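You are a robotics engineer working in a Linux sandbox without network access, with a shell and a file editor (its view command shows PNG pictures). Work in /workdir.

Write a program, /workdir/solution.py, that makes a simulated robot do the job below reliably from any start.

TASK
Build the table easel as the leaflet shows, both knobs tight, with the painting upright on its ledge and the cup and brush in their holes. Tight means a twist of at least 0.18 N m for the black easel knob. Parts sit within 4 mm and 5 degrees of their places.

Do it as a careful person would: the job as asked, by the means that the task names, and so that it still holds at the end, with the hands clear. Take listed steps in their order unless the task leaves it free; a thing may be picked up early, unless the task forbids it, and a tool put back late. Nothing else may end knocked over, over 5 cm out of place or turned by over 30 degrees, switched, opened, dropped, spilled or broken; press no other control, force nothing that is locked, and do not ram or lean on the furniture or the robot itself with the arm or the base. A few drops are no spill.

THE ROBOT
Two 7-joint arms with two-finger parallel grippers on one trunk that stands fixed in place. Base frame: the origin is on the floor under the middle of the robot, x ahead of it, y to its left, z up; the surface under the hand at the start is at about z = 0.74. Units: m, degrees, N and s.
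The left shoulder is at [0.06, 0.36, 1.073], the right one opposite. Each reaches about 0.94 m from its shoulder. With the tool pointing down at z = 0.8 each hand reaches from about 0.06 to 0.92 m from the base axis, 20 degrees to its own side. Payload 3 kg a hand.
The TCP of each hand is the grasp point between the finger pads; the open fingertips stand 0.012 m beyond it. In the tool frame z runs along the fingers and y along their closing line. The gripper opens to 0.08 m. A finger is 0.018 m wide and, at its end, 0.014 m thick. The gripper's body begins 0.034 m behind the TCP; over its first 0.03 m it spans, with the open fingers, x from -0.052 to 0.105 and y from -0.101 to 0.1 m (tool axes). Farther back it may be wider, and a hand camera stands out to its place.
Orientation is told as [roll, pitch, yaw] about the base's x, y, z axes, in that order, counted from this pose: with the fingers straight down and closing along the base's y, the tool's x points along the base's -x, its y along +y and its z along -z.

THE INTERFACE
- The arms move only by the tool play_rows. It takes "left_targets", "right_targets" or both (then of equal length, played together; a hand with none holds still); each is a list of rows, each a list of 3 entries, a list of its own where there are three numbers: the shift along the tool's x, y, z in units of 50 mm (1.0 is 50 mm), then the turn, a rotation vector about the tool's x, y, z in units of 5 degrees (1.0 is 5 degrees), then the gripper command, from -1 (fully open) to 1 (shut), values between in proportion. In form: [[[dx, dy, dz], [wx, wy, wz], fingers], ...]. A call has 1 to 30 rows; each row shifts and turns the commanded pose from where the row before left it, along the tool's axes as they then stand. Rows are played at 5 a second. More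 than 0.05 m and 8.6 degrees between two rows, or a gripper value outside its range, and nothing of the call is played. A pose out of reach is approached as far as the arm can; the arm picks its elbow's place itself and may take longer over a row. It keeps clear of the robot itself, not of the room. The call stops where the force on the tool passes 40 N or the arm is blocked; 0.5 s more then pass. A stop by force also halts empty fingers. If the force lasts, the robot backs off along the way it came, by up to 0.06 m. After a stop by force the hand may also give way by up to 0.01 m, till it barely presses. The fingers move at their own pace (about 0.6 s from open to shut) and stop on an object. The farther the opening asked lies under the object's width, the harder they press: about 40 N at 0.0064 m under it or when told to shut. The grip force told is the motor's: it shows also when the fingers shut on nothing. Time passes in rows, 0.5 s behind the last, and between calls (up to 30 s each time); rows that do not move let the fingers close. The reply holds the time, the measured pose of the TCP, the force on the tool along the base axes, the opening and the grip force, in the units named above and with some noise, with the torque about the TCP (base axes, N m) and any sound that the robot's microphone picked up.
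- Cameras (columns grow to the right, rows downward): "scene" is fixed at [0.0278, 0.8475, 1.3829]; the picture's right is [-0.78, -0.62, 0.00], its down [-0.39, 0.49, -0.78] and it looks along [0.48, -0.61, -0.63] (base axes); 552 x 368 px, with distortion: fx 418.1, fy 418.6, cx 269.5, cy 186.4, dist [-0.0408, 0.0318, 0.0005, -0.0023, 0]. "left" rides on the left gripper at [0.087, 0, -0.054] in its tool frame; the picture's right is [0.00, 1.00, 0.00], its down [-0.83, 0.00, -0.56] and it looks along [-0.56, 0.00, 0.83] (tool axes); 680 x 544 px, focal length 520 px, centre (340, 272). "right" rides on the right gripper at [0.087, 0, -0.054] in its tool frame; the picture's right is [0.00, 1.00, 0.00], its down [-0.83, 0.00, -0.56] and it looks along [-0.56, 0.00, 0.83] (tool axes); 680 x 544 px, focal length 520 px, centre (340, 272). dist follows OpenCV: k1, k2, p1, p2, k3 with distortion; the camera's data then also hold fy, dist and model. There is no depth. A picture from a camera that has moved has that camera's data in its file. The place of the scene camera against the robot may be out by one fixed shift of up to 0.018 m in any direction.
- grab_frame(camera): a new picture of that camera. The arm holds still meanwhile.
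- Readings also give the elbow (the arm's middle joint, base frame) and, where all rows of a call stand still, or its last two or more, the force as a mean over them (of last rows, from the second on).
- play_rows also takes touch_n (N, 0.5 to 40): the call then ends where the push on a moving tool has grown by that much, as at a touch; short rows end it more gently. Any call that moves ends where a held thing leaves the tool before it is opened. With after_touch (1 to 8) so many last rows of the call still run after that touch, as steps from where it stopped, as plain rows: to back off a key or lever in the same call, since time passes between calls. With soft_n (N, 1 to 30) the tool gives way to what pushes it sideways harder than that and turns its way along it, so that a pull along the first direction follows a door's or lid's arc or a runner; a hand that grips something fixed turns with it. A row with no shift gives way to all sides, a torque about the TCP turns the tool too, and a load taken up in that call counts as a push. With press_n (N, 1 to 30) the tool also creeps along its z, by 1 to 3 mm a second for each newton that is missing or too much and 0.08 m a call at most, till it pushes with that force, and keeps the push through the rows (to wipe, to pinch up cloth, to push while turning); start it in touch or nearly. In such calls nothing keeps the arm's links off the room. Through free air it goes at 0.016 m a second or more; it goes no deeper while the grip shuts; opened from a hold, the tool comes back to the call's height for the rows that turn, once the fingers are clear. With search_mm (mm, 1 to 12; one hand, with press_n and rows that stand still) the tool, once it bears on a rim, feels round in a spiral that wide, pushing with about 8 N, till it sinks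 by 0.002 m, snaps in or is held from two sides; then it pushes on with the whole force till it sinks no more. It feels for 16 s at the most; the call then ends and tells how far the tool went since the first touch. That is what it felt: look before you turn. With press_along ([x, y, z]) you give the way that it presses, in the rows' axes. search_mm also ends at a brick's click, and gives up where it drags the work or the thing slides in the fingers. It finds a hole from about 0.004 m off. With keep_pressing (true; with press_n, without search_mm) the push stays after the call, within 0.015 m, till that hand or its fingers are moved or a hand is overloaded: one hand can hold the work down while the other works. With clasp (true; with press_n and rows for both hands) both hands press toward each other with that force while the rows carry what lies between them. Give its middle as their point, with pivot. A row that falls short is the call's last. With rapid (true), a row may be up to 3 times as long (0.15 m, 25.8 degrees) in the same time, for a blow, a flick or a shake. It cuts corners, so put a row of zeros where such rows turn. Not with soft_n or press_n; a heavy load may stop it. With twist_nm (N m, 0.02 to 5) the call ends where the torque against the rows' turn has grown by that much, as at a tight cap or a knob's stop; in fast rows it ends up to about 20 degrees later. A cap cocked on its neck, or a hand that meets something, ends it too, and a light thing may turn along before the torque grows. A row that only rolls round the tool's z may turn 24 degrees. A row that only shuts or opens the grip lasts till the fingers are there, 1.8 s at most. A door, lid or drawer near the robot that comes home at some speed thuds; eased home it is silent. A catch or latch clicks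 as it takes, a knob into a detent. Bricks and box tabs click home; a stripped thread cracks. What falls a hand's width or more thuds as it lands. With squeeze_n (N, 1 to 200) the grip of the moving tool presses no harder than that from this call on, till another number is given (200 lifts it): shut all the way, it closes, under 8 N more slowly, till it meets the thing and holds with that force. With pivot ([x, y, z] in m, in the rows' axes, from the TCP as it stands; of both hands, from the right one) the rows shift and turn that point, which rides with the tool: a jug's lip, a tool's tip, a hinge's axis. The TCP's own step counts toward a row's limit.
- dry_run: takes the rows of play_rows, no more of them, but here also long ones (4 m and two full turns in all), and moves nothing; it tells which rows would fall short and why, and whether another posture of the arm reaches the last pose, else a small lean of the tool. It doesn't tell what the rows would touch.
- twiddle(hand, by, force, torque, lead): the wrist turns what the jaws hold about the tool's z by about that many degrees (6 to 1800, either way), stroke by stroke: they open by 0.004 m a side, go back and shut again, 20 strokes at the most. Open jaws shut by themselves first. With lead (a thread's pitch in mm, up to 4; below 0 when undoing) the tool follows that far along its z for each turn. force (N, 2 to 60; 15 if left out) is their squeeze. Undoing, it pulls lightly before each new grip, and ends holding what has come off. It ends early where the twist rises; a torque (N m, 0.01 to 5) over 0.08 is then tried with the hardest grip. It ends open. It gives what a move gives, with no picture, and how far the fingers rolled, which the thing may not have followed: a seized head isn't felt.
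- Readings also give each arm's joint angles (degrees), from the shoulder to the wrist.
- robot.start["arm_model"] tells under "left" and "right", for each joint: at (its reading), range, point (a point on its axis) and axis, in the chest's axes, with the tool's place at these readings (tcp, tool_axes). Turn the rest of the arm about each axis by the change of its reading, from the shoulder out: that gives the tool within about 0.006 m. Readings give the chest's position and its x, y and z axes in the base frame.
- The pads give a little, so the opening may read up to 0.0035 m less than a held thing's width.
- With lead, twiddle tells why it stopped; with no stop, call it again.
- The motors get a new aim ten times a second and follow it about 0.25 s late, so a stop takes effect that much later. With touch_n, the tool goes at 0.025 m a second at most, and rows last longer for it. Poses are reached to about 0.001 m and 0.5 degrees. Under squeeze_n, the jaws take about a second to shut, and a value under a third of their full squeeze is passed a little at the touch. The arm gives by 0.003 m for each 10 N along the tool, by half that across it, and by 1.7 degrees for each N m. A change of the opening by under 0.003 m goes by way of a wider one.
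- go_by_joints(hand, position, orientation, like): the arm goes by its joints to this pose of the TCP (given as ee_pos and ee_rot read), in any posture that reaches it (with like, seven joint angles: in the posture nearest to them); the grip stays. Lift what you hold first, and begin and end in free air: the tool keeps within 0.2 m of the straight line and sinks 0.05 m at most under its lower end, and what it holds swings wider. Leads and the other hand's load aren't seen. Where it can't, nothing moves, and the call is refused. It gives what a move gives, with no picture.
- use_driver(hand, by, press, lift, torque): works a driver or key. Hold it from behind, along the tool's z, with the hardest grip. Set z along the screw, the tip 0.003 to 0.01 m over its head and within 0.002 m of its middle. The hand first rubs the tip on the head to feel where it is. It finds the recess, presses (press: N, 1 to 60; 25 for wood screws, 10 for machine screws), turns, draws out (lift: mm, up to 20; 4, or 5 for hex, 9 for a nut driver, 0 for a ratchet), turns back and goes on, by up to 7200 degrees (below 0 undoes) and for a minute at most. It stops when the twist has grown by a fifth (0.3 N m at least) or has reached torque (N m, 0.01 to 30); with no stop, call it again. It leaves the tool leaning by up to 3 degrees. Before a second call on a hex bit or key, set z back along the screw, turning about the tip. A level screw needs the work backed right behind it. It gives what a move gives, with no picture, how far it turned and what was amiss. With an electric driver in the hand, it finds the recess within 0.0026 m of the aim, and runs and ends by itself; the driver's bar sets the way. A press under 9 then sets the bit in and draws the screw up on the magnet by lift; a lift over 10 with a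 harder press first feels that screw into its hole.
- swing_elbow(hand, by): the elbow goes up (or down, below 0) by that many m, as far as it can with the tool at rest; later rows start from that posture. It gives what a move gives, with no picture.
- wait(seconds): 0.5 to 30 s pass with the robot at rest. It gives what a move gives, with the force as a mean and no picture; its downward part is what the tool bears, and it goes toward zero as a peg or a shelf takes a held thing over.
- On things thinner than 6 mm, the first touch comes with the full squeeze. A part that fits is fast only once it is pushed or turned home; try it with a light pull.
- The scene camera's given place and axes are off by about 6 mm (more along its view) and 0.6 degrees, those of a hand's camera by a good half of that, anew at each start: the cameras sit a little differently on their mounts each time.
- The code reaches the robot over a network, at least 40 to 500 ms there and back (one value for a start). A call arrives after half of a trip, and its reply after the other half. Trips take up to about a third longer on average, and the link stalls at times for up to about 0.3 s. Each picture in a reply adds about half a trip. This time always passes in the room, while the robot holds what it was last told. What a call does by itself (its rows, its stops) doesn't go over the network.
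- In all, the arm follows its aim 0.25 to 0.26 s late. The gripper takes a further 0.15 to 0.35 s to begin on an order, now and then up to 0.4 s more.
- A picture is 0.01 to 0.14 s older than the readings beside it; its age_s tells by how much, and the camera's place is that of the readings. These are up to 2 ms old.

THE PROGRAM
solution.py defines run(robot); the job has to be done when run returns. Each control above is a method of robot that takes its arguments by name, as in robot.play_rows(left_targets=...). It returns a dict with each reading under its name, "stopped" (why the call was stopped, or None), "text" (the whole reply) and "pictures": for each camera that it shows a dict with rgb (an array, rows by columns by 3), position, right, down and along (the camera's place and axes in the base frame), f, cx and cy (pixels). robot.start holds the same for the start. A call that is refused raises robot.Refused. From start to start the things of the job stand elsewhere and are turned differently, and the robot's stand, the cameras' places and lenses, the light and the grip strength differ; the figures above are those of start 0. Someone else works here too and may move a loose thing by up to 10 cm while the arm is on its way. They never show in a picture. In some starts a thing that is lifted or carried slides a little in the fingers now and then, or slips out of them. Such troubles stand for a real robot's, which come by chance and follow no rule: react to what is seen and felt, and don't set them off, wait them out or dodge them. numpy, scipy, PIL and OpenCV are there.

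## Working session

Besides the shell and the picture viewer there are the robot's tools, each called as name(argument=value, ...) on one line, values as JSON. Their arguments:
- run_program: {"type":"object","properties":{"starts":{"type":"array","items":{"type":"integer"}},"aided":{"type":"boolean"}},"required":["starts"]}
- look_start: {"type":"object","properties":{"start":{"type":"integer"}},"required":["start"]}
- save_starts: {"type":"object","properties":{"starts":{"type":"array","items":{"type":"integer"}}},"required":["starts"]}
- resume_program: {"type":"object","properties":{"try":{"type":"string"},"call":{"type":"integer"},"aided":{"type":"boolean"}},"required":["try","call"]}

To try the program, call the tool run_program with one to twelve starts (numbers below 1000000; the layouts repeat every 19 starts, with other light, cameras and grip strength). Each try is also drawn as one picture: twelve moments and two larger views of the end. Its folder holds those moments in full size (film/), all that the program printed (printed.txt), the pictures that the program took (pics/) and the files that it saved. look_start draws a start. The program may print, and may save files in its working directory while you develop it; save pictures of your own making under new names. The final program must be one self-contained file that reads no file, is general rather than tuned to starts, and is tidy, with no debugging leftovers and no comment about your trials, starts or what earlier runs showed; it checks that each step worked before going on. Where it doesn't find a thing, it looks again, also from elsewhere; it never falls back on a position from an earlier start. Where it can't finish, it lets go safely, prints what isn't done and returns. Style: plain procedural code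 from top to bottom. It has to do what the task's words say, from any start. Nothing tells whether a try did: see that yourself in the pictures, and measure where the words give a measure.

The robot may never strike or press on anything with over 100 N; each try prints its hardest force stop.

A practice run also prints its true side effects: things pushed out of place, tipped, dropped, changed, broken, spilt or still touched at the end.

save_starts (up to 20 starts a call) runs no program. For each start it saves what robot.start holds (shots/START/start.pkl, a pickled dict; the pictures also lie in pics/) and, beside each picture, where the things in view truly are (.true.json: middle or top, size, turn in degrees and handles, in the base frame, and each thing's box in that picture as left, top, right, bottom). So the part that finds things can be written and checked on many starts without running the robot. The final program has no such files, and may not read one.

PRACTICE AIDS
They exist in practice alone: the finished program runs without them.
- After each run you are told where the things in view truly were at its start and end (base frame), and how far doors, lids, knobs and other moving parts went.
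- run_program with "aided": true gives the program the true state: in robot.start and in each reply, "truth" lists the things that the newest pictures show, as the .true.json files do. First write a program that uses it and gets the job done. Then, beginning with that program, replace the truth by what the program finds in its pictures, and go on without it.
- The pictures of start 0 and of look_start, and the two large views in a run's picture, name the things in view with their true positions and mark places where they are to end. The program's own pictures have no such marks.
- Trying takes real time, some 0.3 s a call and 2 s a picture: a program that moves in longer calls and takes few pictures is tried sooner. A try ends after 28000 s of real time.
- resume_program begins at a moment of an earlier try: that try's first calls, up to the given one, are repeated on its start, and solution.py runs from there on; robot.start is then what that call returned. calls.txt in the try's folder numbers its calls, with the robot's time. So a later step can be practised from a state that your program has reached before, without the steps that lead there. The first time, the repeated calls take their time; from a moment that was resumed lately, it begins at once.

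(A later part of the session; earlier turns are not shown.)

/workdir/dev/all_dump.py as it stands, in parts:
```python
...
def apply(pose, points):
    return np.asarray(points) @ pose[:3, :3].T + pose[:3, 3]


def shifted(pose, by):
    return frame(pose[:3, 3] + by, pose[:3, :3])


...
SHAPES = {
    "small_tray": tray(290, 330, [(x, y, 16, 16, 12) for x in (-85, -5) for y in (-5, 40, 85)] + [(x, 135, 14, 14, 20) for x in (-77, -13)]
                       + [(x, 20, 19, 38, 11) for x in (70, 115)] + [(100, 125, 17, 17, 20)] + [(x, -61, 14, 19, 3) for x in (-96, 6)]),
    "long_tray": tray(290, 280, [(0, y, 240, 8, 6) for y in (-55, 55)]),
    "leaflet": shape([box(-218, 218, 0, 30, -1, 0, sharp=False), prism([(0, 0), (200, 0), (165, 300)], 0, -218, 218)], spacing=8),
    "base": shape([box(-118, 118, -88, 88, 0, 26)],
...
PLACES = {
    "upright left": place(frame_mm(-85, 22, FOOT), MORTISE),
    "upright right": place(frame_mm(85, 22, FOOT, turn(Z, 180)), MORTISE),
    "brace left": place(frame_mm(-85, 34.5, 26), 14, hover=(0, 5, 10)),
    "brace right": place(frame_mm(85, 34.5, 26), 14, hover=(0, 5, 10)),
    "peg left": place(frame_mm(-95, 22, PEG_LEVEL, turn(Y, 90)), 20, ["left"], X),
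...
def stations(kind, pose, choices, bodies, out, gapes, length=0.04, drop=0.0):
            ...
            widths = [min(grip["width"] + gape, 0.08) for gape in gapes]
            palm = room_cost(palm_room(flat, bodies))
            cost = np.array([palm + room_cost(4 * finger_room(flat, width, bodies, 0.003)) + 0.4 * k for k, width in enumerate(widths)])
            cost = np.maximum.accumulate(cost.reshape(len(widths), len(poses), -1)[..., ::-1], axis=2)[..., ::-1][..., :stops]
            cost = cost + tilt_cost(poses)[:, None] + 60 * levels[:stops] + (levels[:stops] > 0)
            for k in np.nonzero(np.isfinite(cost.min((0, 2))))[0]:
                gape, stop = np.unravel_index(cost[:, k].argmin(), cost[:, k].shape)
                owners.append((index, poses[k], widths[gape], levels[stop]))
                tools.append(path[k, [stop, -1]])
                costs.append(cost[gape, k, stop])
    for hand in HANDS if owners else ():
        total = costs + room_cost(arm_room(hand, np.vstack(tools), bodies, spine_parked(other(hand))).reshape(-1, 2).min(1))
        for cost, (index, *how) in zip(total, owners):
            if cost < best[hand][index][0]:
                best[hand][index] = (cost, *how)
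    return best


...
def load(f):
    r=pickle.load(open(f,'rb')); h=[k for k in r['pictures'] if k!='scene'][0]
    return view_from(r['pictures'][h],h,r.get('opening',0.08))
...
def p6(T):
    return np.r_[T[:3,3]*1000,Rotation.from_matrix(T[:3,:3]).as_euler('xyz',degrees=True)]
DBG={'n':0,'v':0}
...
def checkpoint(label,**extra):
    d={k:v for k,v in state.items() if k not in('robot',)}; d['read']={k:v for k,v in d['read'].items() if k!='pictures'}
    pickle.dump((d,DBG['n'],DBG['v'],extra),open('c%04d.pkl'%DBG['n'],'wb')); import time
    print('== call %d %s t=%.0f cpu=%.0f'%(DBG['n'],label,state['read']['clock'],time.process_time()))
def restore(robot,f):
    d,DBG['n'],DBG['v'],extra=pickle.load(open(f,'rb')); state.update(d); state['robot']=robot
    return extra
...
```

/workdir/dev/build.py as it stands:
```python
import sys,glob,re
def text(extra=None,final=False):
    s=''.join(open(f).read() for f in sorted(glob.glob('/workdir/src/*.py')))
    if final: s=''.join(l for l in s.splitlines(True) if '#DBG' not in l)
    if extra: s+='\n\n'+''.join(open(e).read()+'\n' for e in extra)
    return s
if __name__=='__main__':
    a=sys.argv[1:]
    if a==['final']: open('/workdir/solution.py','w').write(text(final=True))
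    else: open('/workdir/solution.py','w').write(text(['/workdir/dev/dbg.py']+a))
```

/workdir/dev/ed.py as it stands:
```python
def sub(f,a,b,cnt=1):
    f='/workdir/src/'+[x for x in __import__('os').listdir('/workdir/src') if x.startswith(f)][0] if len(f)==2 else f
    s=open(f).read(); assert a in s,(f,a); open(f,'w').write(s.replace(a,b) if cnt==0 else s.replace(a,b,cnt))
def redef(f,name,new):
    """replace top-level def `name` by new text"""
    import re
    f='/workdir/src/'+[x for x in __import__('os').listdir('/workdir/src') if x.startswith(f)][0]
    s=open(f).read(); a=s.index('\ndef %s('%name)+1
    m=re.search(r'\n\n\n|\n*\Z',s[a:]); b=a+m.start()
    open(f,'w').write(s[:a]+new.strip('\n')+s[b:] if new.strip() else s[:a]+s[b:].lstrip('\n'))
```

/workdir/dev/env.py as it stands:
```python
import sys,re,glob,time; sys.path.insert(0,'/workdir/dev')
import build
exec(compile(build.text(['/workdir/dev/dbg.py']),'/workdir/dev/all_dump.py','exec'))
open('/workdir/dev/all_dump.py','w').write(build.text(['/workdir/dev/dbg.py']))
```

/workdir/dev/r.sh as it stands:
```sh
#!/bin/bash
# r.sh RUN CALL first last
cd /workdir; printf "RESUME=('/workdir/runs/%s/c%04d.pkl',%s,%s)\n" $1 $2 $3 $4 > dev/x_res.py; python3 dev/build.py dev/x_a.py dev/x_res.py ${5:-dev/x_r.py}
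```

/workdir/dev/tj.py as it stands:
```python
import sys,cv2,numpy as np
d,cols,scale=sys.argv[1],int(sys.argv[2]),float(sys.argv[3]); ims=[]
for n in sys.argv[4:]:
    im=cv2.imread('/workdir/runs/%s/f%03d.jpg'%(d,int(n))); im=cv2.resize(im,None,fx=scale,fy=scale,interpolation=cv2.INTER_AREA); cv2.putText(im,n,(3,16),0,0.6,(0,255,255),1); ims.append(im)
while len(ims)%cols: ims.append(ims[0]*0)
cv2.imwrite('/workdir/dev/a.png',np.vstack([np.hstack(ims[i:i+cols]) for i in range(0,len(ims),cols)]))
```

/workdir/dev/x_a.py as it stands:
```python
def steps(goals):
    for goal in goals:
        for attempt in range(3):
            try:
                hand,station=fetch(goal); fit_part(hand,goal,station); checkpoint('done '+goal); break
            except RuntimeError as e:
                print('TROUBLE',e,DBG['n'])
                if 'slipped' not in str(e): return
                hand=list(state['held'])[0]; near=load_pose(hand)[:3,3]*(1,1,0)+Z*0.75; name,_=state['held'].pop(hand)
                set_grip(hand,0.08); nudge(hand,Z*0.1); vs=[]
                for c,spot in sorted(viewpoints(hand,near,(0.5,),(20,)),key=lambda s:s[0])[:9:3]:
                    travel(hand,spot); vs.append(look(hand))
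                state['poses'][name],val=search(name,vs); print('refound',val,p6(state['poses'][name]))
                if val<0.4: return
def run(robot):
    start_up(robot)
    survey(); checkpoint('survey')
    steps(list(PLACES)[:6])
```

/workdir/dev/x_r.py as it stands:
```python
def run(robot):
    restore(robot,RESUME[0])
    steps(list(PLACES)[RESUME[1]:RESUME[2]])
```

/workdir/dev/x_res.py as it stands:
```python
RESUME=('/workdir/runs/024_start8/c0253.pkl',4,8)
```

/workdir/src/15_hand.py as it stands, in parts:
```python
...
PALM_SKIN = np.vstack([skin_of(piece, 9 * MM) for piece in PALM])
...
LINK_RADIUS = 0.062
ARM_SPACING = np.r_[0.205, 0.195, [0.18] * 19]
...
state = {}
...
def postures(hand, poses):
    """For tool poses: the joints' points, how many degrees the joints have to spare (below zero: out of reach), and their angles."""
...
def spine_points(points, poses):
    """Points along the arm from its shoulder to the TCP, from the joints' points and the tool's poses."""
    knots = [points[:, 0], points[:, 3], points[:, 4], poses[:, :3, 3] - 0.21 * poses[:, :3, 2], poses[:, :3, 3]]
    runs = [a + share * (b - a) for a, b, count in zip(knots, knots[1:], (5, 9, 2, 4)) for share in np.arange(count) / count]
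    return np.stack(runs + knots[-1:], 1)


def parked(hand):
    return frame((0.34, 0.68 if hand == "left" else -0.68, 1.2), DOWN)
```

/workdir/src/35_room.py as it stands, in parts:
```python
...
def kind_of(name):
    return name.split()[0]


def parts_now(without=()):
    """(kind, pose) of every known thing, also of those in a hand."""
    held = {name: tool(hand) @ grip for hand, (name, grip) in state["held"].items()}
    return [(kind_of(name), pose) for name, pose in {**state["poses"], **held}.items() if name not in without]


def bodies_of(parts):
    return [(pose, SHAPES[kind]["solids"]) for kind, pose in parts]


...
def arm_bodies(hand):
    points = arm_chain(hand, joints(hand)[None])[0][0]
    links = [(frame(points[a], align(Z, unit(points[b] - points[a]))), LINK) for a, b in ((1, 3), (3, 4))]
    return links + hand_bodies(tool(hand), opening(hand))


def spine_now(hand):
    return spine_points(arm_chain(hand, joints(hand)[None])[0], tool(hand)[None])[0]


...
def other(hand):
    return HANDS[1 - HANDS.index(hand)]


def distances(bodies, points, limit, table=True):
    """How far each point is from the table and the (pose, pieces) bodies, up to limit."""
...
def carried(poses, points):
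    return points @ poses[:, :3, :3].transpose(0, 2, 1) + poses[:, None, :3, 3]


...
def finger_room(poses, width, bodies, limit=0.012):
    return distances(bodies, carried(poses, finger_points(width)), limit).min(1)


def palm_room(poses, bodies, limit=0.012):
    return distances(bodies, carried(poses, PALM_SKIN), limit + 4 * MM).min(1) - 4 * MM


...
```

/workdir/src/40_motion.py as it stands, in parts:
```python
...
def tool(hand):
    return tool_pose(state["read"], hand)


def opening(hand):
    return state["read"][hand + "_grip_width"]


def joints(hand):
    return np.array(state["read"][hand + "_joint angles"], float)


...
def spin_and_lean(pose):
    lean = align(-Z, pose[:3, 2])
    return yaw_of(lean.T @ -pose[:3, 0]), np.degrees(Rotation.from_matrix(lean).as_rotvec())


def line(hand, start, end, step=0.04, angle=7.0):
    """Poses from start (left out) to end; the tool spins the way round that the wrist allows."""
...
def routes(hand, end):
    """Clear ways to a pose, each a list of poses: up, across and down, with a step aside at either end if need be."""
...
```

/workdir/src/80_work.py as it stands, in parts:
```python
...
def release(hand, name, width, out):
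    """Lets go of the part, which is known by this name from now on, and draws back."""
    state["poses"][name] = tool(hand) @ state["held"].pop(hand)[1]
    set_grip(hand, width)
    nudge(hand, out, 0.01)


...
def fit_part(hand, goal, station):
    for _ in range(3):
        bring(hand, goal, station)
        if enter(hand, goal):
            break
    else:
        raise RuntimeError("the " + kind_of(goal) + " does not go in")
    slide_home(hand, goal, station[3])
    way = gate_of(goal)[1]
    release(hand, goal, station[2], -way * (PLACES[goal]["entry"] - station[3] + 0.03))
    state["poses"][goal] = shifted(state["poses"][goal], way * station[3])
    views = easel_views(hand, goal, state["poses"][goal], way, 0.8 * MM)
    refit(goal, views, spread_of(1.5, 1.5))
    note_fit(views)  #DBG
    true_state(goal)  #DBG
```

resume_program(try="024_start8", call=253, aided=true)

```text
start 8: the program ran to its end; ended at 700 s after 39 calls; force stops 0; side effects: none; picture: runs/029_start8/film.png
truly, at the start (base frame, m): easel base middle [0.489, 0.207, 0.753], turned 5.0 degrees; easel upright middle [0.526, 0.648, 0.762], turned 5.0 degrees; easel brace middle [0.555, -0.13, 0.77], turned -90.0 degrees; red ledge peg middle [0.474, 0.026, 0.753], turned 0.0 degrees; easel upright middle [0.524, 0.596, 0.762], turned 5.0 degrees; easel brace middle [0.555, -0.175, 0.77], turned -90.0 degrees; red ledge peg middle [0.474, -0.056, 0.753], turned -180.0 degrees; easel ledge middle [0.447, 0.512, 0.769], turned 168.0 degrees; easel slat middle [0.53, -0.015, 0.765], turned -90.0 degrees; easel slat middle [0.575, -0.015, 0.765], turned -90.0 degrees; easel slat middle [0.62, -0.015, 0.765], turned -90.0 degrees; easel top rail middle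 [0.512, 0.428, 0.758], turned -3.0 degrees; flower painting middle [0.67, -0.015, 0.821], turned -90.0 degrees; teal dipper middle [0.537, -0.261, 0.757], turned 37.0 degrees; purple brush middle [0.66, -0.16, 0.823], turned -90.0 degrees; black easel knob middle [0.418, -0.216, 0.75], turned -127.0 degrees
truly, at the end (base frame, m): easel base middle [0.489, 0.207, 0.753], turned 5.0 degrees; easel upright middle [0.572, 0.237, 0.854], turned -175.0 degrees; easel brace middle [0.4, 0.257, 0.776], turned 5.0 degrees; red ledge peg middle [0.391, 0.22, 0.802], turned 96.0 degrees; easel upright middle [0.402, 0.221, 0.854], turned 5.0 degrees; easel brace middle [0.569, 0.272, 0.776], turned 5.0 degrees; red ledge peg middle [0.474, -0.056, 0.753], turned -180.0 degrees; easel ledge middle [0.447, 0.512, 0.769], turned 168.0 degrees; easel slat middle [0.53, -0.015, 0.765], turned -90.0 degrees; easel slat middle [0.575, -0.015, 0.765], turned -90.0 degrees; easel slat middle [0.62, -0.015, 0.765], turned -90.0 degrees; easel top rail middle [0.512, 0.428, 0.758], turned -3.0 degrees; flower painting middle [0.67, -0.015, 0.821], turned -90.0 degrees; black easel knob middle [0.418, -0.216, 0.75], turned -126.0 degrees; small parts board middle [0.535, -0.06, 0.754], turned -90.0 degrees; long parts board middle [0.517, 0.536, 0.746], turned -93.0 degrees
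    view 53 54 doubt 0.65
    view 54 53 doubt 0.40
    look_at peg 1 0.80 [-1.05 -0.46  1.11 -0.    0.5  -0.53]
  plan 3.4 peg 1 right [ 10.    0.  -16.6   0.  -70.    0. ]  drop 0
    pick peg 1 width 13.0 [ 0.34  0.42  0.49 -0.01  0.05  0.05] dz -0.7 3.25
    view 55 35 doubt 1.54
    view 56 34 doubt 0.56
    view 57 33 doubt 0.40
    anchor 55 0.86 0.92 [ 1.39 -0.71 -0.17] [-0.21  0.01  0.18 -0.33  0.39 -0.03]
    anchor 56 0.86 0.96 [ 1.39 -0.71 -0.17] [-0.59  0.19 -0.94 -0.37  0.06  0.19]
    anchor 57 0.86 0.92 [ 1.39 -0.71 -0.17] [ 0.46  0.07  0.56 -0.25  0.21  0.03]
    refit upright left 0.98 [-0.58 -0.05  0.39 -0.03  0.08  0.2 ]
    load peg 1 0.91 [-1.36  1.24 -1.23 -0.07  0.96 -0.23] [0.34 0.39 0.31 0.97 0.86 0.89]
    hop [0. 0.] tool [-125.42   26.17   69.96  148.83  -16.23   10.1 ] load [-110.8    20.82   62.56  -90.57   60.07  -90.44] F [-0.43 -0.36  0.1 ] T [-0.02  0.03  0.  ] w12.9  []
    slide tool [-114.37   26.3    69.57  148.73  -16.23   10.1 ] load [-99.74  20.94  62.18 -90.53  59.97 -90.44] F [ 0.31  0.07 -0.5 ] T [ 0.02 -0.02 -0.  ] w12.9  []
    home tool [-107.81   26.63   70.27  148.83  -16.13   10.1 ] load [-93.2   21.29  62.84 -90.77  60.05 -90.61] F [-2.17  0.39  0.1 ] T [0.03 0.06 0.01] w12.9  []
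TROUBLE the right hand finds no place to look from 292
```

```bash
cd /workdir; tail -22 runs/029_start8/log.txt | cut -c1-330; ls runs/029_start8
```

```text
280 grab_frame {'camera': 'left'} -> None
281 dry left every row is in reach
282 play_rows {'left_targets': 18} -> None
    left [502.5 365.9 933.7] [-43.5, -12.0, -79.5] F[0.2, -0.4, 0.7] T[0.02, -0.01, 0.0] w22.0 g0 q[10.3, 20.0, -17.7, 114.1, 15.8, 91.4, -99.2]
283 grab_frame {'camera': 'left'} -> None
284 dry left every row is in reach
285 play_rows {'left_targets': 22} -> None
    left [ 339.   680.8 1199.5] [-0.1, -0.1, -0.1] F[-0.1, 0.3, -1.0] T[0.01, 0.0, -0.01] w22.0 g0 q[-10.8, -29.2, -30.5, 124.4, -14.3, 81.5, -35.9]
286 play_rows {'right_targets': 3} -> None
    right [354.7 219.3 809.6] [31.5, 16.3, -164.5] F[-1.1, -0.2, -0.2] T[-0.04, 0.0, 0.03] w12.9 g34 q[43.9, 56.3, 37.2, 82.4, -59.4, 83.5, -91.5]
287 play_rows {'right_targets': 1} -> None
    right [355.  221.1 810. ] [31.5, 16.3, -164.5] F[-1.1, 0.6, -0.2] T[0.03, 0.0, 0.01] w12.9 g33 q[44.1, 56.5, 37.1, 82.0, -59.4, 83.7, -91.6]
288 play_rows {'right_targets': 11, 'touch_n': 2.5} -> None
    right [361.8 220.7 810. ] [31.2, 16.2, -164.9] F[-0.4, -0.4, 0.1] T[-0.02, 0.03, 0.0] w12.9 g34 q[43.7, 56.7, 37.0, 81.4, -59.3, 83.4, -92.1]
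289 play_rows {'right_targets': 5, 'touch_n': 5} -> None
    right [372.8 221.8 809.6] [31.3, 16.2, -164.9] F[0.3, 0.1, -0.5] T[0.02, -0.02, 0.0] w12.9 g34 q[43.7, 57.4, 36.4, 79.8, -59.5, 83.5, -93.3]
290 play_rows {'right_targets': 11, 'touch_n': 4} -> None
    right [379.3 222.7 810.3] [31.2, 16.1, -164.9] F[-2.2, 0.2, 0.1] T[0.02, 0.06, 0.01] w12.9 g34 q[43.6, 57.7, 36.2, 78.9, -59.5, 83.5, -94.1]
291 play_rows {'right_targets': 1} -> None
    right [380.7 222.5 810.4] [31.2, 16.1, -164.9] F[-0.4, -0.2, -0.4] T[0.01, 0.01, -0.01] w25.8 g0 q[43.6, 57.7, 36.2, 78.8, -59.6, 83.5, -94.3]
292 play_rows {'right_targets': 6} -> None
    right [330.7 217.2 811.4] [31.2, 16.2, -164.9] F[0.2, -0.8, -0.2] T[0.02, 0.03, 0.0] w25.8 g0 q[44.5, 54.6, 37.6, 85.4, -58.1, 83.1, -89.2]
calls.txt
f053.jpg
f053.pkl
f054.jpg
f054.pkl
f055.jpg
f055.pkl
f056.jpg
f056.pkl
f057.jpg
f057.pkl
film
film.png
log.txt
pics
printed.txt
solution.py
texts.txt
v053.pkl
v054.pkl
v055.pkl
v056.pkl
v057.pkl
```

View /workdir/runs/029_start8/film.png

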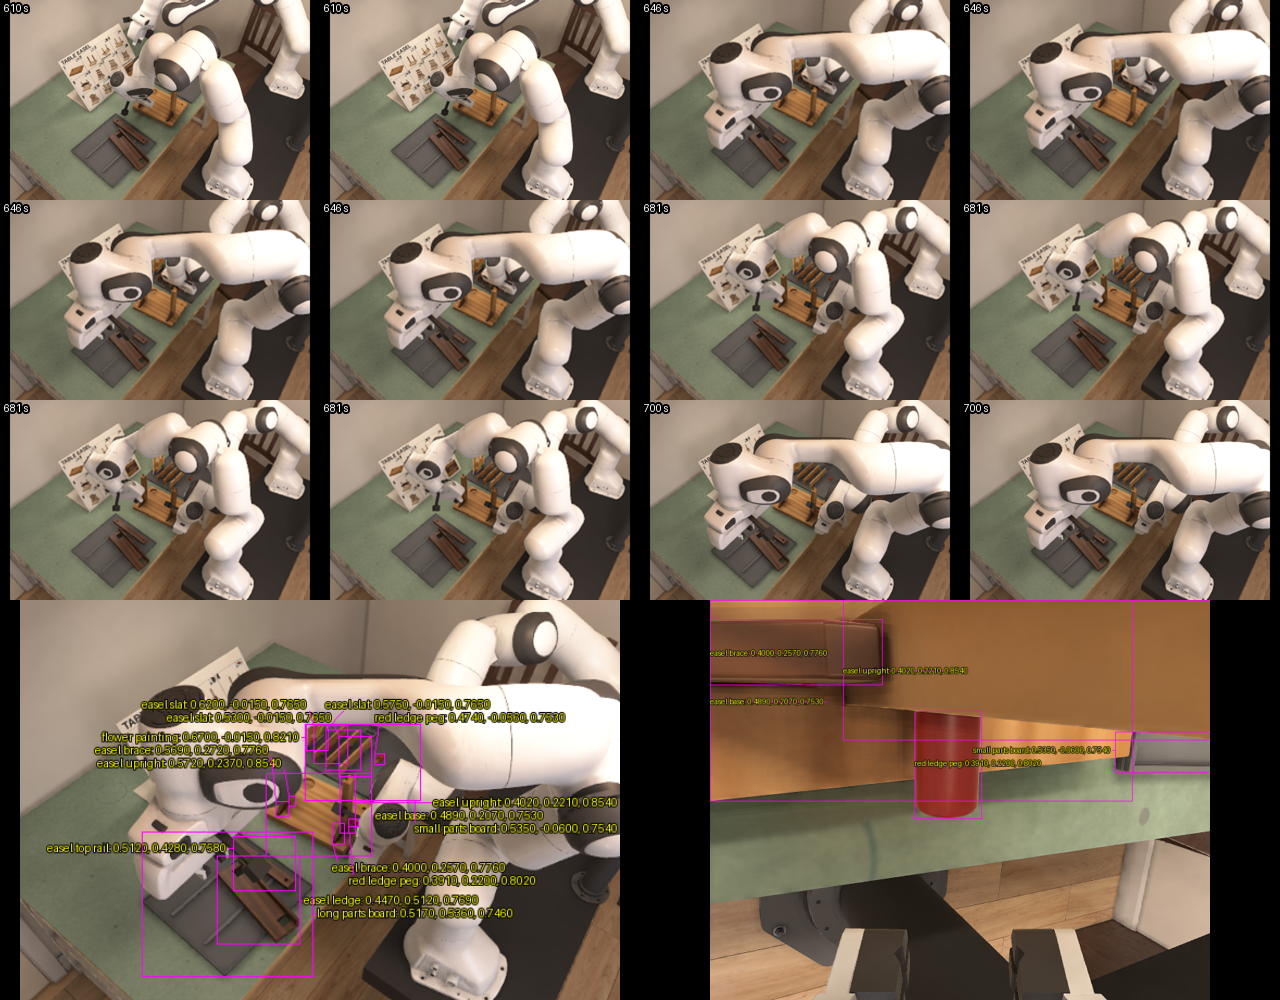

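```bash
cd /workdir/dev; export OMP_NUM_THREADS=1 OPENBLAS_NUM_THREADS=1; cat t_way.py; cat > t_w2.py <<'E'
from env import *
import types
ex=restore(None,'/workdir/runs/'+sys.argv[1]); hand=sys.argv[2]
print(ex.keys(), p6(tool(hand)), p6(state['aim'][hand]), joints(hand), state['held'].keys())
start=state['aim'][hand]
def parts_room(poses):
    poses=np.array(poses); bodies=bodies_of(parts_now()); mate=arm_bodies(other(hand))
    points,spare,ang=postures(hand,poses); spine=spine_points(points,poses)
    ap=(np.linalg.norm(spine[:,5:,None]-spine_now(other(hand)),axis=-1)-ARM_SPACING)
    return np.column_stack([finger_room(poses,opening(hand),bodies)*1000,palm_room(poses,bodies)*1000,(distances(mate,carried(poses,PALM_SKIN[::3]),0.032,False).min(1)-0.02)*1000,
      (distances(bodies,spine[:,5:17],0.012+LINK_RADIUS).min(1)-LINK_RADIUS)*1000,spare,ap.min((1,2))*1000,ap.min(2).argmin(1)+5,ap.min(1).argmin(1)])
print(parts_room([shifted(start,Z*k*0.04) for k in range(10)]))
for d in (X,-X,Y,-Y): print(d);print(parts_room([shifted(start,d*k*0.04) for k in range(4)]))
t=time.time(); print(len(list(routes(hand,parked(hand)))),time.time()-t)
E
python3 t_w2.py 025_start8/c0291.pkl right
```

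```text
from env import *
def explain(hand,end):
    corners,room=route(hand,end); print('room',room)
    start=state['aim'][hand]
    poses=np.array(sum([line(hand,a,b,0.04,12) for a,b in zip([start]+corners,corners)],[]))
    load=state['held'].get(hand); bodies=bodies_of(parts_now(load[:1] if load else ())); mate=arm_bodies(other(hand))
    pts,spare,ang=postures(hand,poses)
    for k,p in enumerate(poses):
        P=p[None]; print(k,(p[:3,3]*1000).round(),np.r_[spin_and_lean(p)].round(),'f%.0f p%.0f a%.0f m%.0f'%tuple(1000*x[0] for x in(finger_room(P,opening(hand),bodies),palm_room(P,bodies),arm_room(hand,P,bodies+mate),distances(mate,carried(P,PALM_SKIN),.2).min(1))),'tot%.0f'%(1000*room_along(hand,P)[0]),spare[k].round(),ang[k].round())
if __name__=='__main__':
    ex=restore(None,'../runs/'+sys.argv[1])
    if 'end' in ex: explain(ex['hand'],ex['end'])
    else:
        v=loadv('../runs/'+sys.argv[1].split('/')[0]+'/v027.pkl'); state['read'].update(v['read']); state['aim']={h:tool(h) for h in HANDS}
        name=sys.argv[2]; cost,name,hand,grip,start,end,spot=plan([name],'upright right'); print(hand,p6(start[1]),p6(end[1]))
        state['read'][hand+'_grip_width']=start[2]
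        explain(hand,shifted(start[1],0.04*Z))
dict_keys([]) [315.1 194.2 841.8 147.3 -23.7  18.7] [315.1 194.2 841.8 147.3 -23.7  18.7] [ 58.1  40.3  19.7  98.  -50.8  73.4 -87.6] dict_keys([])
[[ 12.     9.11  12.    12.    48.14 -19.67  16.     0.  ]
 [ 12.    12.    12.    12.    49.46 -30.63  16.     0.  ]
 [ 12.    12.    12.    12.    50.66 -32.77  16.     0.  ]
 [ 12.    12.    12.    12.    49.62 -25.78  16.     0.  ]
 [ 12.    12.    12.    12.    48.23 -10.64  16.     0.  ]
 [ 12.    12.    12.    12.    47.13   2.49  16.     1.  ]
 [ 12.    12.    12.    12.    46.38  19.44  16.     1.  ]
 [ 12.    12.    12.    12.    46.07  34.95  16.     3.  ]
 [ 12.    12.    12.    12.    46.33  42.35  16.     3.  ]
 [ 12.    12.    12.    12.    42.68  36.03  16.     8.  ]]
[1. 0. 0.]
[[ 12.     9.11  12.    12.    48.14 -19.67  16.     0.  ]
 [ 12.    -9.24  12.    12.    49.48  14.24  16.     0.  ]
 [ -6.5   -7.83  12.    12.    50.58  49.93  16.     0.  ]
 [ -2.5   -9.59  12.     7.67  51.44  86.73  16.     0.  ]]
[-1. -0. -0.]
[[ 12.     9.11  12.    12.    48.14 -19.67  16.     0.  ]
 [ 12.    12.    12.    12.    46.54 -50.63  16.     0.  ]
 [ 12.    12.    12.    12.    44.66 -76.51  16.     0.  ]
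 [ 12.    12.     3.13  12.    42.48 -93.68  16.     0.  ]]
[0. 1. 0.]
[[ 12.     9.11  12.    12.    48.14 -19.67  16.     0.  ]
 [ 12.    12.    12.    12.    43.44 -33.39  16.     0.  ]
 [ 12.    12.    12.    12.    38.6  -40.46  15.     0.  ]
 [ 12.    12.    12.    12.    23.73 -51.22  14.     0.  ]]
[-0. -1. -0.]
[[ 12.     9.11  12.    12.    48.14 -19.67  16.     0.  ]
 [ 12.    10.67  12.    12.    49.63   1.03  16.     0.  ]
 [ 12.    12.    12.    12.    47.61  26.83  16.     0.  ]
 [ 12.    12.    12.    12.    45.71  56.24  16.     0.  ]]
1 3.2726218700408936
```

```bash
cd /workdir/dev; export OMP_NUM_THREADS=1 OPENBLAS_NUM_THREADS=1; python3 - <<'E'
from ed import *
sub('60',"                tools.append(path[k, [stop, -1]])\n","                tools.append([path[k, stop], *[shifted(path[k, -1], rise * Z) for rise in (0, 0.09)]])\n")
sub('60',".reshape(-1, 2).min(1))",".reshape(-1, 3).min(1))")
sub('80',"release(hand, goal, station[2], -way * (PLACES[goal][\"entry\"] - station[3] + 0.03))","release(hand, goal, station[2], -way * (PLACES[goal][\"entry\"] - station[3] + 0.012))")
sub('/workdir/dev/x_a.py',"print('TROUBLE',e,DBG['n'])","print('TROUBLE',e,DBG['n']); checkpoint('trouble')")
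E
cd ..; dev/r.sh 024_start8 253 4 8
```

```text
(no output)
```

resume_program(try="024_start8", call=253, aided=true)

```text
start 8: the program ran to its end; ended at 1023 s after 196 calls; force stops 0; side effects: none; picture: runs/030_start8/film.png
truly, at the start (base frame, m): easel base middle [0.489, 0.207, 0.753], turned 5.0 degrees; easel upright middle [0.526, 0.648, 0.762], turned 5.0 degrees; easel brace middle [0.555, -0.13, 0.77], turned -90.0 degrees; red ledge peg middle [0.474, 0.026, 0.753], turned 0.0 degrees; easel upright middle [0.524, 0.596, 0.762], turned 5.0 degrees; easel brace middle [0.555, -0.175, 0.77], turned -90.0 degrees; red ledge peg middle [0.474, -0.056, 0.753], turned -180.0 degrees; easel ledge middle [0.447, 0.512, 0.769], turned 168.0 degrees; easel slat middle [0.53, -0.015, 0.765], turned -90.0 degrees; easel slat middle [0.575, -0.015, 0.765], turned -90.0 degrees; easel slat middle [0.62, -0.015, 0.765], turned -90.0 degrees; easel top rail middle [0.512, 0.428, 0.758], turned -3.0 degrees; flower painting middle [0.67, -0.015, 0.821], turned -90.0 degrees; teal dipper middle [0.537, -0.261, 0.757], turned 37.0 degrees; purple brush middle [0.66, -0.16, 0.823], turned -90.0 degrees; black easel knob middle [0.418, -0.216, 0.75], turned -127.0 degrees
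truly, at the end (base frame, m): easel base middle [0.489, 0.207, 0.753], turned 5.0 degrees; easel upright middle [0.572, 0.237, 0.855], turned -175.0 degrees; easel brace middle [0.4, 0.257, 0.776], turned 5.0 degrees; red ledge peg middle [0.391, 0.221, 0.801], turned 98.0 degrees; easel upright middle [0.401, 0.221, 0.855], turned 5.0 degrees; easel brace middle [0.569, 0.272, 0.776], turned 5.0 degrees; red ledge peg middle [0.583, 0.238, 0.801], turned -87.0 degrees; easel ledge middle [0.488, 0.217, 0.825], turned 5.0 degrees; easel slat middle [0.485, 0.229, 0.842], turned 5.0 degrees; easel slat middle [0.575, -0.015, 0.765], turned -90.0 degrees; easel slat middle [0.62, -0.015, 0.765], turned -90.0 degrees; easel top rail middle [0.512, 0.428, 0.758], turned -3.0 degrees; flower painting middle [0.67, -0.015, 0.821], turned -90.0 degrees; teal dipper middle [0.537, -0.261, 0.757], turned 37.0 degrees; purple brush middle [0.66, -0.16, 0.823], turned -90.0 degrees; black easel knob middle [0.418, -0.216, 0.75], turned -126.0 degrees
24  225.11 -179.55   -0.15    0.19] load [ -0.33  23.89 199.63   0.09  -0.04   0.09] F [-0.29  0.13 -1.3 ] T [-0.07  0.02 -0.  ] w5.6  []
    slide tool [   1.22  -18.87   98.11 -179.55   -0.15    0.19] load [ 0.12 23.26 72.63  0.09 -0.04  0.09] F [-0.8  -0.03 -1.5 ] T [-0.03  0.03 -0.01] w5.6  []
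    home tool [   0.92  -18.84   94.71 -179.45   -0.15    0.19] load [-0.18 23.34 69.3   0.19 -0.04  0.09] F [0.34 0.47 0.4 ] T [ 0.    0.   -0.02] w5.6 by as much as was asked; the c []
    view 73 122 doubt 0.26
    anchor 73 0.87 0.89 [1.38 0.23 0.32] [-0.14  0.   -0.24 -0.04 -0.02  0.03]
    refit ledge placed 0.92 [ 0.07  0.85  0.21  2.83  0.31 -0.18]
    TRUE ledge placed [ 0.87  0.46 -1.  ] yaw 0.0 tilt 3 base err [ 0.1  -1.58  0.34]
== call 400 done ledge placed t=909 cpu=25
    view 74 57 doubt 0.99
    view 75 56 doubt 0.36
    look_at slat 1 0.99 [ 0.13  0.24 -0.28 -0.41  0.15  0.02]
  plan 3.5 slat 1 right [-15.   0.  39. 180. -20. 180.]  drop 36
    pick slat 1 width 5.4 [ 0.26 -0.19 -0.23 -0.39 -0.15 -0.45] dz 0.0 0.0
    view 76 11 doubt 2.64
    view 77 10 doubt 0.81
    view 78 9 doubt 0.74
    anchor 76 0.92 0.95 [-0.38  0.24 -0.3 ] [ 0.33  0.86 -0.13 -0.32  0.08 -0.17]
    anchor 77 0.92 0.94 [-0.38  0.24 -0.3 ] [ 0.22 -0.14 -0.18 -0.08  0.08  0.06]
    anchor 78 0.92 0.90 [-0.38  0.24 -0.3 ] [ 0.1   0.21 -0.4  -0.13  0.2  -0.05]
    refit upright left 0.96 [-0.47  0.01  0.62 -0.17 -0.14 -0.56]
    refit upright right 0.95 [-0.1  -0.14  0.62 -0.05 -0.02  0.42]
    load slat 1 0.98 [-1.14  1.78 -1.97 -0.94 -0.26 -1.01] [0.17 0.21 0.11 0.29 0.12 0.16]
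    hop [0. 0.] tool [  16.38   23.87  237.76 -179.25  -20.06   -0.95] load [ -0.35  22.46 199.7    0.01  -0.04 179.64] F [-0.11 -0.09  0.2 ] T [-0.02 -0.01  0.02] w5.4  []
    slide tool [  14.42   24.72  160.26 -179.25  -20.06   -0.95] load [ -2.31  23.31 122.19   0.01  -0.04 179.64] F [-0.73 -0.34 -0.5 ] T [-0.   -0.01  0.06] w5.4  []
    home tool [  13.94   24.96  157.26 -179.25  -19.96   -0.95] load [ -2.86  23.55 119.22   0.    -0.14 179.64] F [-0.23 -0.28  0.5 ] T [-0.07  0.05  0.06] w5.4  []
    view 79 69 doubt 1.48
    view 80 68 doubt 0.43
    anchor 79 0.76 0.83 [-1.28  0.1   0.29] [-0.34 -0.11 -0.15  0.33 -0.58 -0.24]
    anchor 80 0.76 0.86 [-1.28  0.1   0.29] [-0.4  -0.41  0.19  0.29 -0.35  0.08]
    refit slat low 0.90 [ -1.77   1.11   1.04  -1.7   -0.15 179.88]
    TRUE slat low [-2.07  0.26  0.5 ] yaw 0.0 tilt 2 base err [-1.52 -1.1   0.32]
== call 449 done slat low t=1022 cpu=52
```

```bash
cd /workdir; grep -v "anchor\|view " runs/030_start8/printed.txt | cut -c1-220 | head -50
```

```text
    look_at peg 1 0.79 [-0.9  -0.48  1.29 -0.    0.61 -0.53]
  plan 4.1 peg 1 right [ 10.    0.  -16.6   0.  -70.    0. ]  drop 0
    pick peg 1 width 12.8 [ 0.14 -0.01  0.54  0.06 -0.14 -0.14] dz 0.0 3.5
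    refit upright left 0.96 [-0.62  0.26  0.31  0.1   0.12  0.01]
    load peg 1 0.92 [-2.71  1.72 -0.62 -0.19  2.14  0.38] [0.33 0.4  0.33 0.98 0.86 0.89]
    hop [0. 0.] tool [-124.47   27.12   71.26  156.83  -16.23    7.51] load [-110.62   21.72   62.5   -89.79   67.73  -89.62] F [ 0.39 -0.14 -0.1 ] T [-0.05  0.03 -0.05] w12.8  []
    slide tool [-113.48   27.62   71.87  156.83  -16.23    7.51] load [-99.63  22.23  63.1  -89.79  67.73 -89.62] F [-0.08  1.31 -1.1 ] T [-0.01  0.03  0.  ] w12.8  []
    home tool [-107.56   27.59   71.17  156.83  -16.23    7.51] load [-93.71  22.19  62.4  -89.79  67.73 -89.62] F [-0.52 -0.15  0.7 ] T [0.01 0.01 0.02] w12.8  []
    refit peg left 0.81 [  0.42  -0.59  -0.24  -0.28   0.12 -22.26]
    TRUE peg left [-0.49 -0.51  0.  ] yaw 94.0 tilt 93 base err [-1.06 -0.68  0.13]
== call 303 done peg left t=712 cpu=10
    look_at peg 2 0.86 [ 0.07 -0.81 -0.87 -0.    0.11  0.73]
  plan 5.0 peg 2 left [ 10.    0.  -16.6   0.  -70.    0. ]  drop 0
    pick peg 2 width 12.5 [-0.34 -0.04 -0.39 -0.22  0.06  0.07] dz -0.4 1.75
    refit upright right 0.92 [-0.16  0.02  0.86  0.1   0.04  0.14]
    load peg 2 1.00 [ 2.77 -1.19 -0.18  0.03 -0.35  0.41] [0.15 0.38 0.12 0.97 0.38 0.94]
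    hop [0. 0.] tool [ 129.6    27.14   70.95 -148.36  -17.06  169.86] load [110.39  21.84  63.22  91.43  59.52 -88.57] F [-0.53  0.75  0.1 ] T [-0.02  0.02  0.01] w12.5  []
    slide tool [ 118.26   28.26   70.84 -148.36  -16.96  169.86] load [ 99.05  22.96  63.08  91.63  59.5  -88.4 ] F [ 1.1  0.  -0.4] T [-0.   -0.03 -0.  ] w12.5  []
    home tool [ 112.87   27.54   71.44 -148.36  -16.96  169.86] load [ 93.67  22.24  63.67  91.63  59.5  -88.4 ] F [ 0.68 -0.26 -0.3 ] T [ 0.01 -0.07  0.03] w12.5 by as much as was asked; the c []
    refit peg right 0.91 [   0.03    0.02    0.37   -0.98   -0.27 -149.49]
    TRUE peg right [0.34 0.69 0.  ] yaw -92.0 tilt 93 base err [-0.19 -1.55  0.09]
== call 355 done peg right t=814 cpu=15
    look_at ledge 0.97 [-1.09  0.33  0.47  0.44 -0.18  0.04]
  plan 3.3 ledge left [  0.  -43.   26.5 180.    0.    0. ]  drop 0
    pick ledge width 5.6 [-0.6   0.24  0.2  -0.05 -0.07 -0.07] dz 0.0 0.0
    refit upright left 0.94 [-0.62  0.02  0.42 -0.05  0.    1.68]
    refit upright right 0.97 [-0.26 -0.13  0.71  0.02  0.09 -0.33]
    load ledge 0.95 [-1.77  1.09 -0.36 -0.4  -0.19 -0.07] [0.14 0.23 0.13 0.12 0.06 0.12]
    hop [0. 0.] tool [   0.76  -18.24  225.11 -179.55   -0.15    0.19] load [ -0.33  23.89 199.63   0.09  -0.04   0.09] F [-0.29  0.13 -1.3 ] T [-0.07  0.02 -0.  ] w5.6  []
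    slide tool [   1.22  -18.87   98.11 -179.55   -0.15    0.19] load [ 0.12 23.26 72.63  0.09 -0.04  0.09] F [-0.8  -0.03 -1.5 ] T [-0.03  0.03 -0.01] w5.6  []
    home tool [   0.92  -18.84   94.71 -179.45   -0.15    0.19] load [-0.18 23.34 69.3   0.19 -0.04  0.09] F [0.34 0.47 0.4 ] T [ 0.    0.   -0.02] w5.6 by as much as was asked; the c []
    refit ledge placed 0.92 [ 0.07  0.85  0.21  2.83  0.31 -0.18]
    TRUE ledge placed [ 0.87  0.46 -1.  ] yaw 0.0 tilt 3 base err [ 0.1  -1.58  0.34]
== call 400 done ledge placed t=909 cpu=25
    look_at slat 1 0.99 [ 0.13  0.24 -0.28 -0.41  0.15  0.02]
  plan 3.5 slat 1 right [-15.   0.  39. 180. -20. 180.]  drop 36
    pick slat 1 width 5.4 [ 0.26 -0.19 -0.23 -0.39 -0.15 -0.45] dz 0.0 0.0
    refit upright left 0.96 [-0.47  0.01  0.62 -0.17 -0.14 -0.56]
    refit upright right 0.95 [-0.1  -0.14  0.62 -0.05 -0.02  0.42]
    load slat 1 0.98 [-1.14  1.78 -1.97 -0.94 -0.26 -1.01] [0.17 0.21 0.11 0.29 0.12 0.16]
    hop [0. 0.] tool [  16.38   23.87  237.76 -179.25  -20.06   -0.95] load [ -0.35  22.46 199.7    0.01  -0.04 179.64] F [-0.11 -0.09  0.2 ] T [-0.02 -0.01  0.02] w5.4  []
    slide tool [  14.42   24.72  160.26 -179.25  -20.06   -0.95] load [ -2.31  23.31 122.19   0.01  -0.04 179.64] F [-0.73 -0.34 -0.5 ] T [-0.   -0.01  0.06] w5.4  []
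    home tool [  13.94   24.96  157.26 -179.25  -19.96   -0.95] load [ -2.86  23.55 119.22   0.    -0.14 179.64] F [-0.23 -0.28  0.5 ] T [-0.07  0.05  0.06] w5.4  []
    refit slat low 0.90 [ -1.77   1.11   1.04  -1.7   -0.15 179.88]
    TRUE slat low [-2.07  0.26  0.5 ] yaw 0.0 tilt 2 base err [-1.52 -1.1   0.32]
== call 449 done slat low t=1022 cpu=52
```

View /workdir/runs/030_start8/film.png

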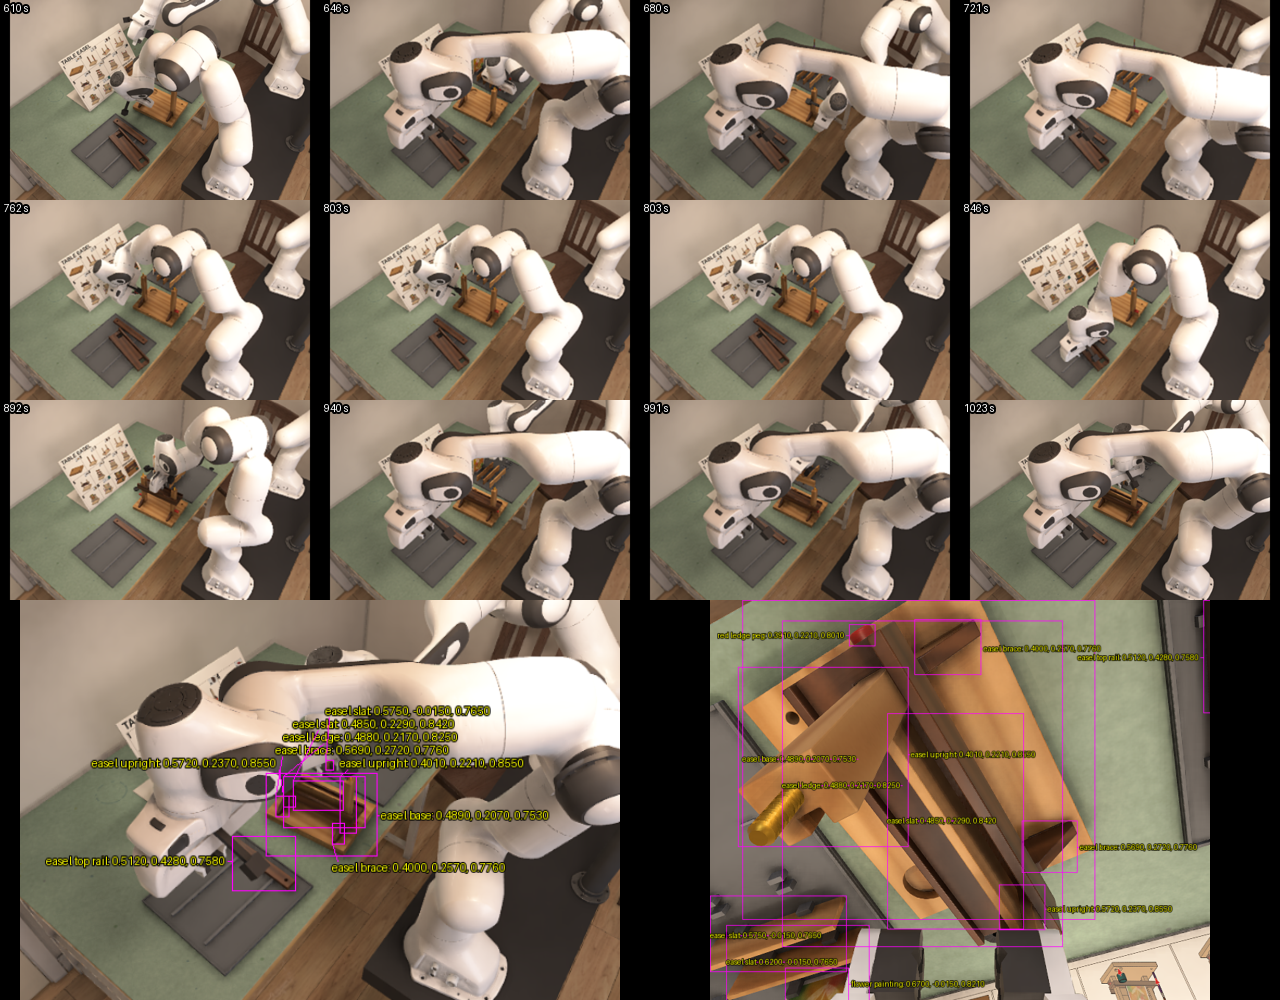

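```bash
cd /workdir; dev/r.sh 030_start8 449 8 11
```

```text
(no output)
```

resume_program(try="030_start8", call=449, aided=true)

```text
start 8: the program ran to its end; ended at 1227 s after 88 calls; force stops 0; side effects: easel slat1 is still touched; picture: runs/031_start8/film.png
truly, at the start (base frame, m): easel base middle [0.489, 0.207, 0.753], turned 5.0 degrees; easel upright middle [0.526, 0.648, 0.762], turned 5.0 degrees; easel brace middle [0.555, -0.13, 0.77], turned -90.0 degrees; red ledge peg middle [0.474, 0.026, 0.753], turned 0.0 degrees; easel upright middle [0.524, 0.596, 0.762], turned 5.0 degrees; easel brace middle [0.555, -0.175, 0.77], turned -90.0 degrees; red ledge peg middle [0.474, -0.056, 0.753], turned -180.0 degrees; easel ledge middle [0.447, 0.512, 0.769], turned 168.0 degrees; easel slat middle [0.53, -0.015, 0.765], turned -90.0 degrees; easel slat middle [0.575, -0.015, 0.765], turned -90.0 degrees; easel slat middle [0.62, -0.015, 0.765], turned -90.0 degrees; easel top rail middle [0.512, 0.428, 0.758], turned -3.0 degrees; flower painting middle [0.67, -0.015, 0.821], turned -90.0 degrees; teal dipper middle [0.537, -0.261, 0.757], turned 37.0 degrees; purple brush middle [0.66, -0.16, 0.823], turned -90.0 degrees; black easel knob middle [0.418, -0.216, 0.75], turned -127.0 degrees
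truly, at the end (base frame, m): easel base middle [0.489, 0.207, 0.753], turned 5.0 degrees; easel upright middle [0.572, 0.237, 0.854], turned -174.0 degrees; easel brace middle [0.4, 0.257, 0.776], turned 5.0 degrees; red ledge peg middle [0.39, 0.221, 0.801], turned 98.0 degrees; easel upright middle [0.4, 0.221, 0.855], turned 5.0 degrees; easel brace middle [0.569, 0.272, 0.776], turned 5.0 degrees; easel ledge middle [0.488, 0.217, 0.825], turned 5.0 degrees; easel slat middle [0.485, 0.229, 0.842], turned 5.0 degrees; easel slat middle [0.574, -0.015, 0.805], turned -90.0 degrees; easel slat middle [0.484, 0.228, 0.881], turned -175.0 degrees; easel top rail middle [0.512, 0.428, 0.758], turned -3.0 degrees; flower painting middle [0.67, -0.015, 0.821], turned -90.0 degrees; purple brush middle [0.66, -0.16, 0.823], turned -90.0 degrees; small parts board middle [0.535, -0.06, 0.754], turned -90.0 degrees; table easel leaflet middle [0.858, 0.246, 0.873], turned -91.0 degrees
    view 81 46 doubt 0.98
    view 82 45 doubt 0.36
    look_at slat 3 0.97 [ 0.08  0.4   1.09  0.14  0.22 -0.04]
  plan 3.9 slat 3 right [ 71.   0.  36. 180. -20. 180.] relay drop 0
    pick slat 3 width 5.6 [-0.12  0.04  0.12 -0.23 -0.33 -0.5 ] dz 0.0 0.0
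    put_down slat 3 [-0.32 -0.8   0.43 -0.26  0.03  0.19]
== call 471 relay slat middle t=1078 cpu=20
    view 83 53 doubt 0.99
    view 84 52 doubt 0.23
    look_at slat 3 0.99 [ 1.18 -1.92 -1.    0.58 -0.23  0.5 ]
  plan 0.3 slat 3 left [-15.   0.  39. 180. -20. 180.]  drop 0
    pick slat 3 width 5.3 [ 0.14  0.22  0.31  0.05 -0.3   0.17] dz 0.0 0.0
    view 85 11 doubt 1.98
    view 86 10 doubt 0.64
    view 87 9 doubt 0.51
    anchor 85 0.78 0.92 [-0.65 -0.59  0.08] [ 0.7  -0.14 -0.57  0.01  0.13  0.06]
    anchor 86 0.78 0.94 [-0.65 -0.59  0.08] [ 0.29  0.96 -2.09  0.21 -0.22 -0.2 ]
    anchor 87 0.78 0.92 [-0.65 -0.59  0.08] [-0.63 -1.19 -0.51  0.19 -0.33 -0.3 ]
    refit upright left 0.93 [-0.24  0.01  0.84 -0.12 -0.32 -0.72]
    refit upright right 0.91 [-0.25  0.02  0.44 -0.03 -0.11 -1.12]
    load slat 3 0.91 [ 1.5  -1.56 -0.75 -1.92  0.12  0.01] [0.15 0.2  0.13 0.33 0.1  0.16]
    hop [0. 0.] tool [ -15.23   23.03  237.84 -178.05  -19.55  179.72] load [ -0.97  21.43 200.38   0.17  -0.13  -0.28] F [-0.37  0.34 -0.6 ] T [0.04 0.04 0.  ] w5.3  []
    slide tool [ -16.24   23.4   165.83 -177.95  -19.65  179.92] load [ -2.04  21.8  128.35   0.08  -0.03  -0.04] F [-0.05 -0.5   0.1 ] T [ 0.08  0.12 -0.06] w5.3  []
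    home tool [ -15.87   23.07  160.03 -177.95  -19.35  179.92] load [ -1.47  21.46 122.63   0.08  -0.33  -0.04] F [0.34 1.47 0.  ] T [ 0.07 -0.08 -0.06] w5.3 by as much as was asked; the c []
    view 88 126 doubt 1.67
    view 89 125 doubt 0.72
    anchor 88 0.68 0.90 [ 1.15  0.31 -0.21] [-1.38 -1.11  0.78  0.44 -0.55 -0.01]
    anchor 89 0.68 0.81 [ 1.15  0.31 -0.21] [-1.09  0.93 -0.51 -0.32 -0.78  0.19]
    refit slat middle 0.94 [-2.8  -1.19  1.74 -0.34  0.56  0.14]
    TRUE slat middle [-3.15 -0.64  0.5 ] yaw -180.0 tilt 0 base err [-1.05 -1.43  0.19]
== call 519 done slat middle t=1182 cpu=31
    view 90 51 doubt 0.99
    view 91 50 doubt 0.36
    look_at slat 2 0.97 [1.   0.62 0.9  0.42 0.23 0.19]
  plan 3.6 slat 2 right [ 71.   0.  36. 180. -20. 180.] relay drop 0
    pick slat 2 width 5.4 [ 0.5  -0.14 -0.6  -0.24 -0.13 -0.07] dz 0.0 0.0
== call 537 no way t=1227 cpu=49
TROUBLE no clear way for the right hand 537
== call 537 trouble t=1227 cpu=49
```

```bash
cd /workdir/dev; export OMP_NUM_THREADS=1 OPENBLAS_NUM_THREADS=1; python3 tj.py 031_start8 2 0.7 85 86 87 89; cat > t_way.py <<'E'
from env import *
def parts_room(hand,poses):
    poses=np.array(poses); load=state['held'].get(hand); bodies=bodies_of(parts_now(load[:1] if load else ())); mate=arm_bodies(other(hand))
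    points,spare,ang=postures(hand,poses); spine=spine_points(points,poses)
    ap=(np.linalg.norm(spine[:,5:,None]-spine_now(other(hand)),axis=-1)-ARM_SPACING)
    ld=distances(bodies+mate,carried(poses,apply(load[1],SHAPES[kind_of(load[0])]['skin'])),0.012).min(1) if load else np.ones(len(poses))*0.012
    print('pos | spin lean | finger palm mate link load spare apart')
    for p,r in zip(poses,np.column_stack([finger_room(poses,opening(hand),bodies)*1000,palm_room(poses,bodies)*1000,(distances(mate,carried(poses,PALM_SKIN[::3]),0.032,False).min(1)-0.02)*1000,
      (distances(bodies,spine[:,5:17],0.012+LINK_RADIUS).min(1)-LINK_RADIUS)*1000,ld*1000,spare,ap.min((1,2))*1000])): print((p[:3,3]*1000).round(),np.r_[spin_and_lean(p)].round(),r.round(1))
def explain(hand,end,rise=0.12):
    start=state['aim'][hand]; top=max(start[2,3],end[2,3])+rise
    c=[start,shifted(start,Z*(top-start[2,3])),shifted(end,Z*(top-end[2,3])),end]
    parts_room(hand,[start]+[p for a,b in zip(c,c[1:]) for p in line(hand,a,b,0.06,30)])
if __name__=='__main__':
    ex=restore(None,'../runs/'+sys.argv[1]); explain(ex['hand'],ex['end'])
E
ls ../runs/031_start8/c*; tail -3 ../runs/031_start8/log.txt | cut -c1-300
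```

```text
../runs/031_start8/c0471.pkl
../runs/031_start8/c0519.pkl
../runs/031_start8/c0537.pkl
../runs/031_start8/calls.txt
    right [573.9  55.  783.2] [0.0, 20.2, 90.0] F[0.5, 0.5, 0.0] T[0.03, -0.01, -0.01] w5.4 g34 q[25.5, 52.4, 21.8, 84.2, -35.9, 65.3, -27.7]
537 play_rows {'right_targets': 6} -> None
    right [574.3  54.7 822.5] [0.0, 20.2, 90.0] F[-0.4, -0.3, -0.3] T[0.0, -0.01, 0.02] w5.4 g34 q[23.8, 48.6, 24.1, 85.2, -35.4, 68.5, -28.4]
```

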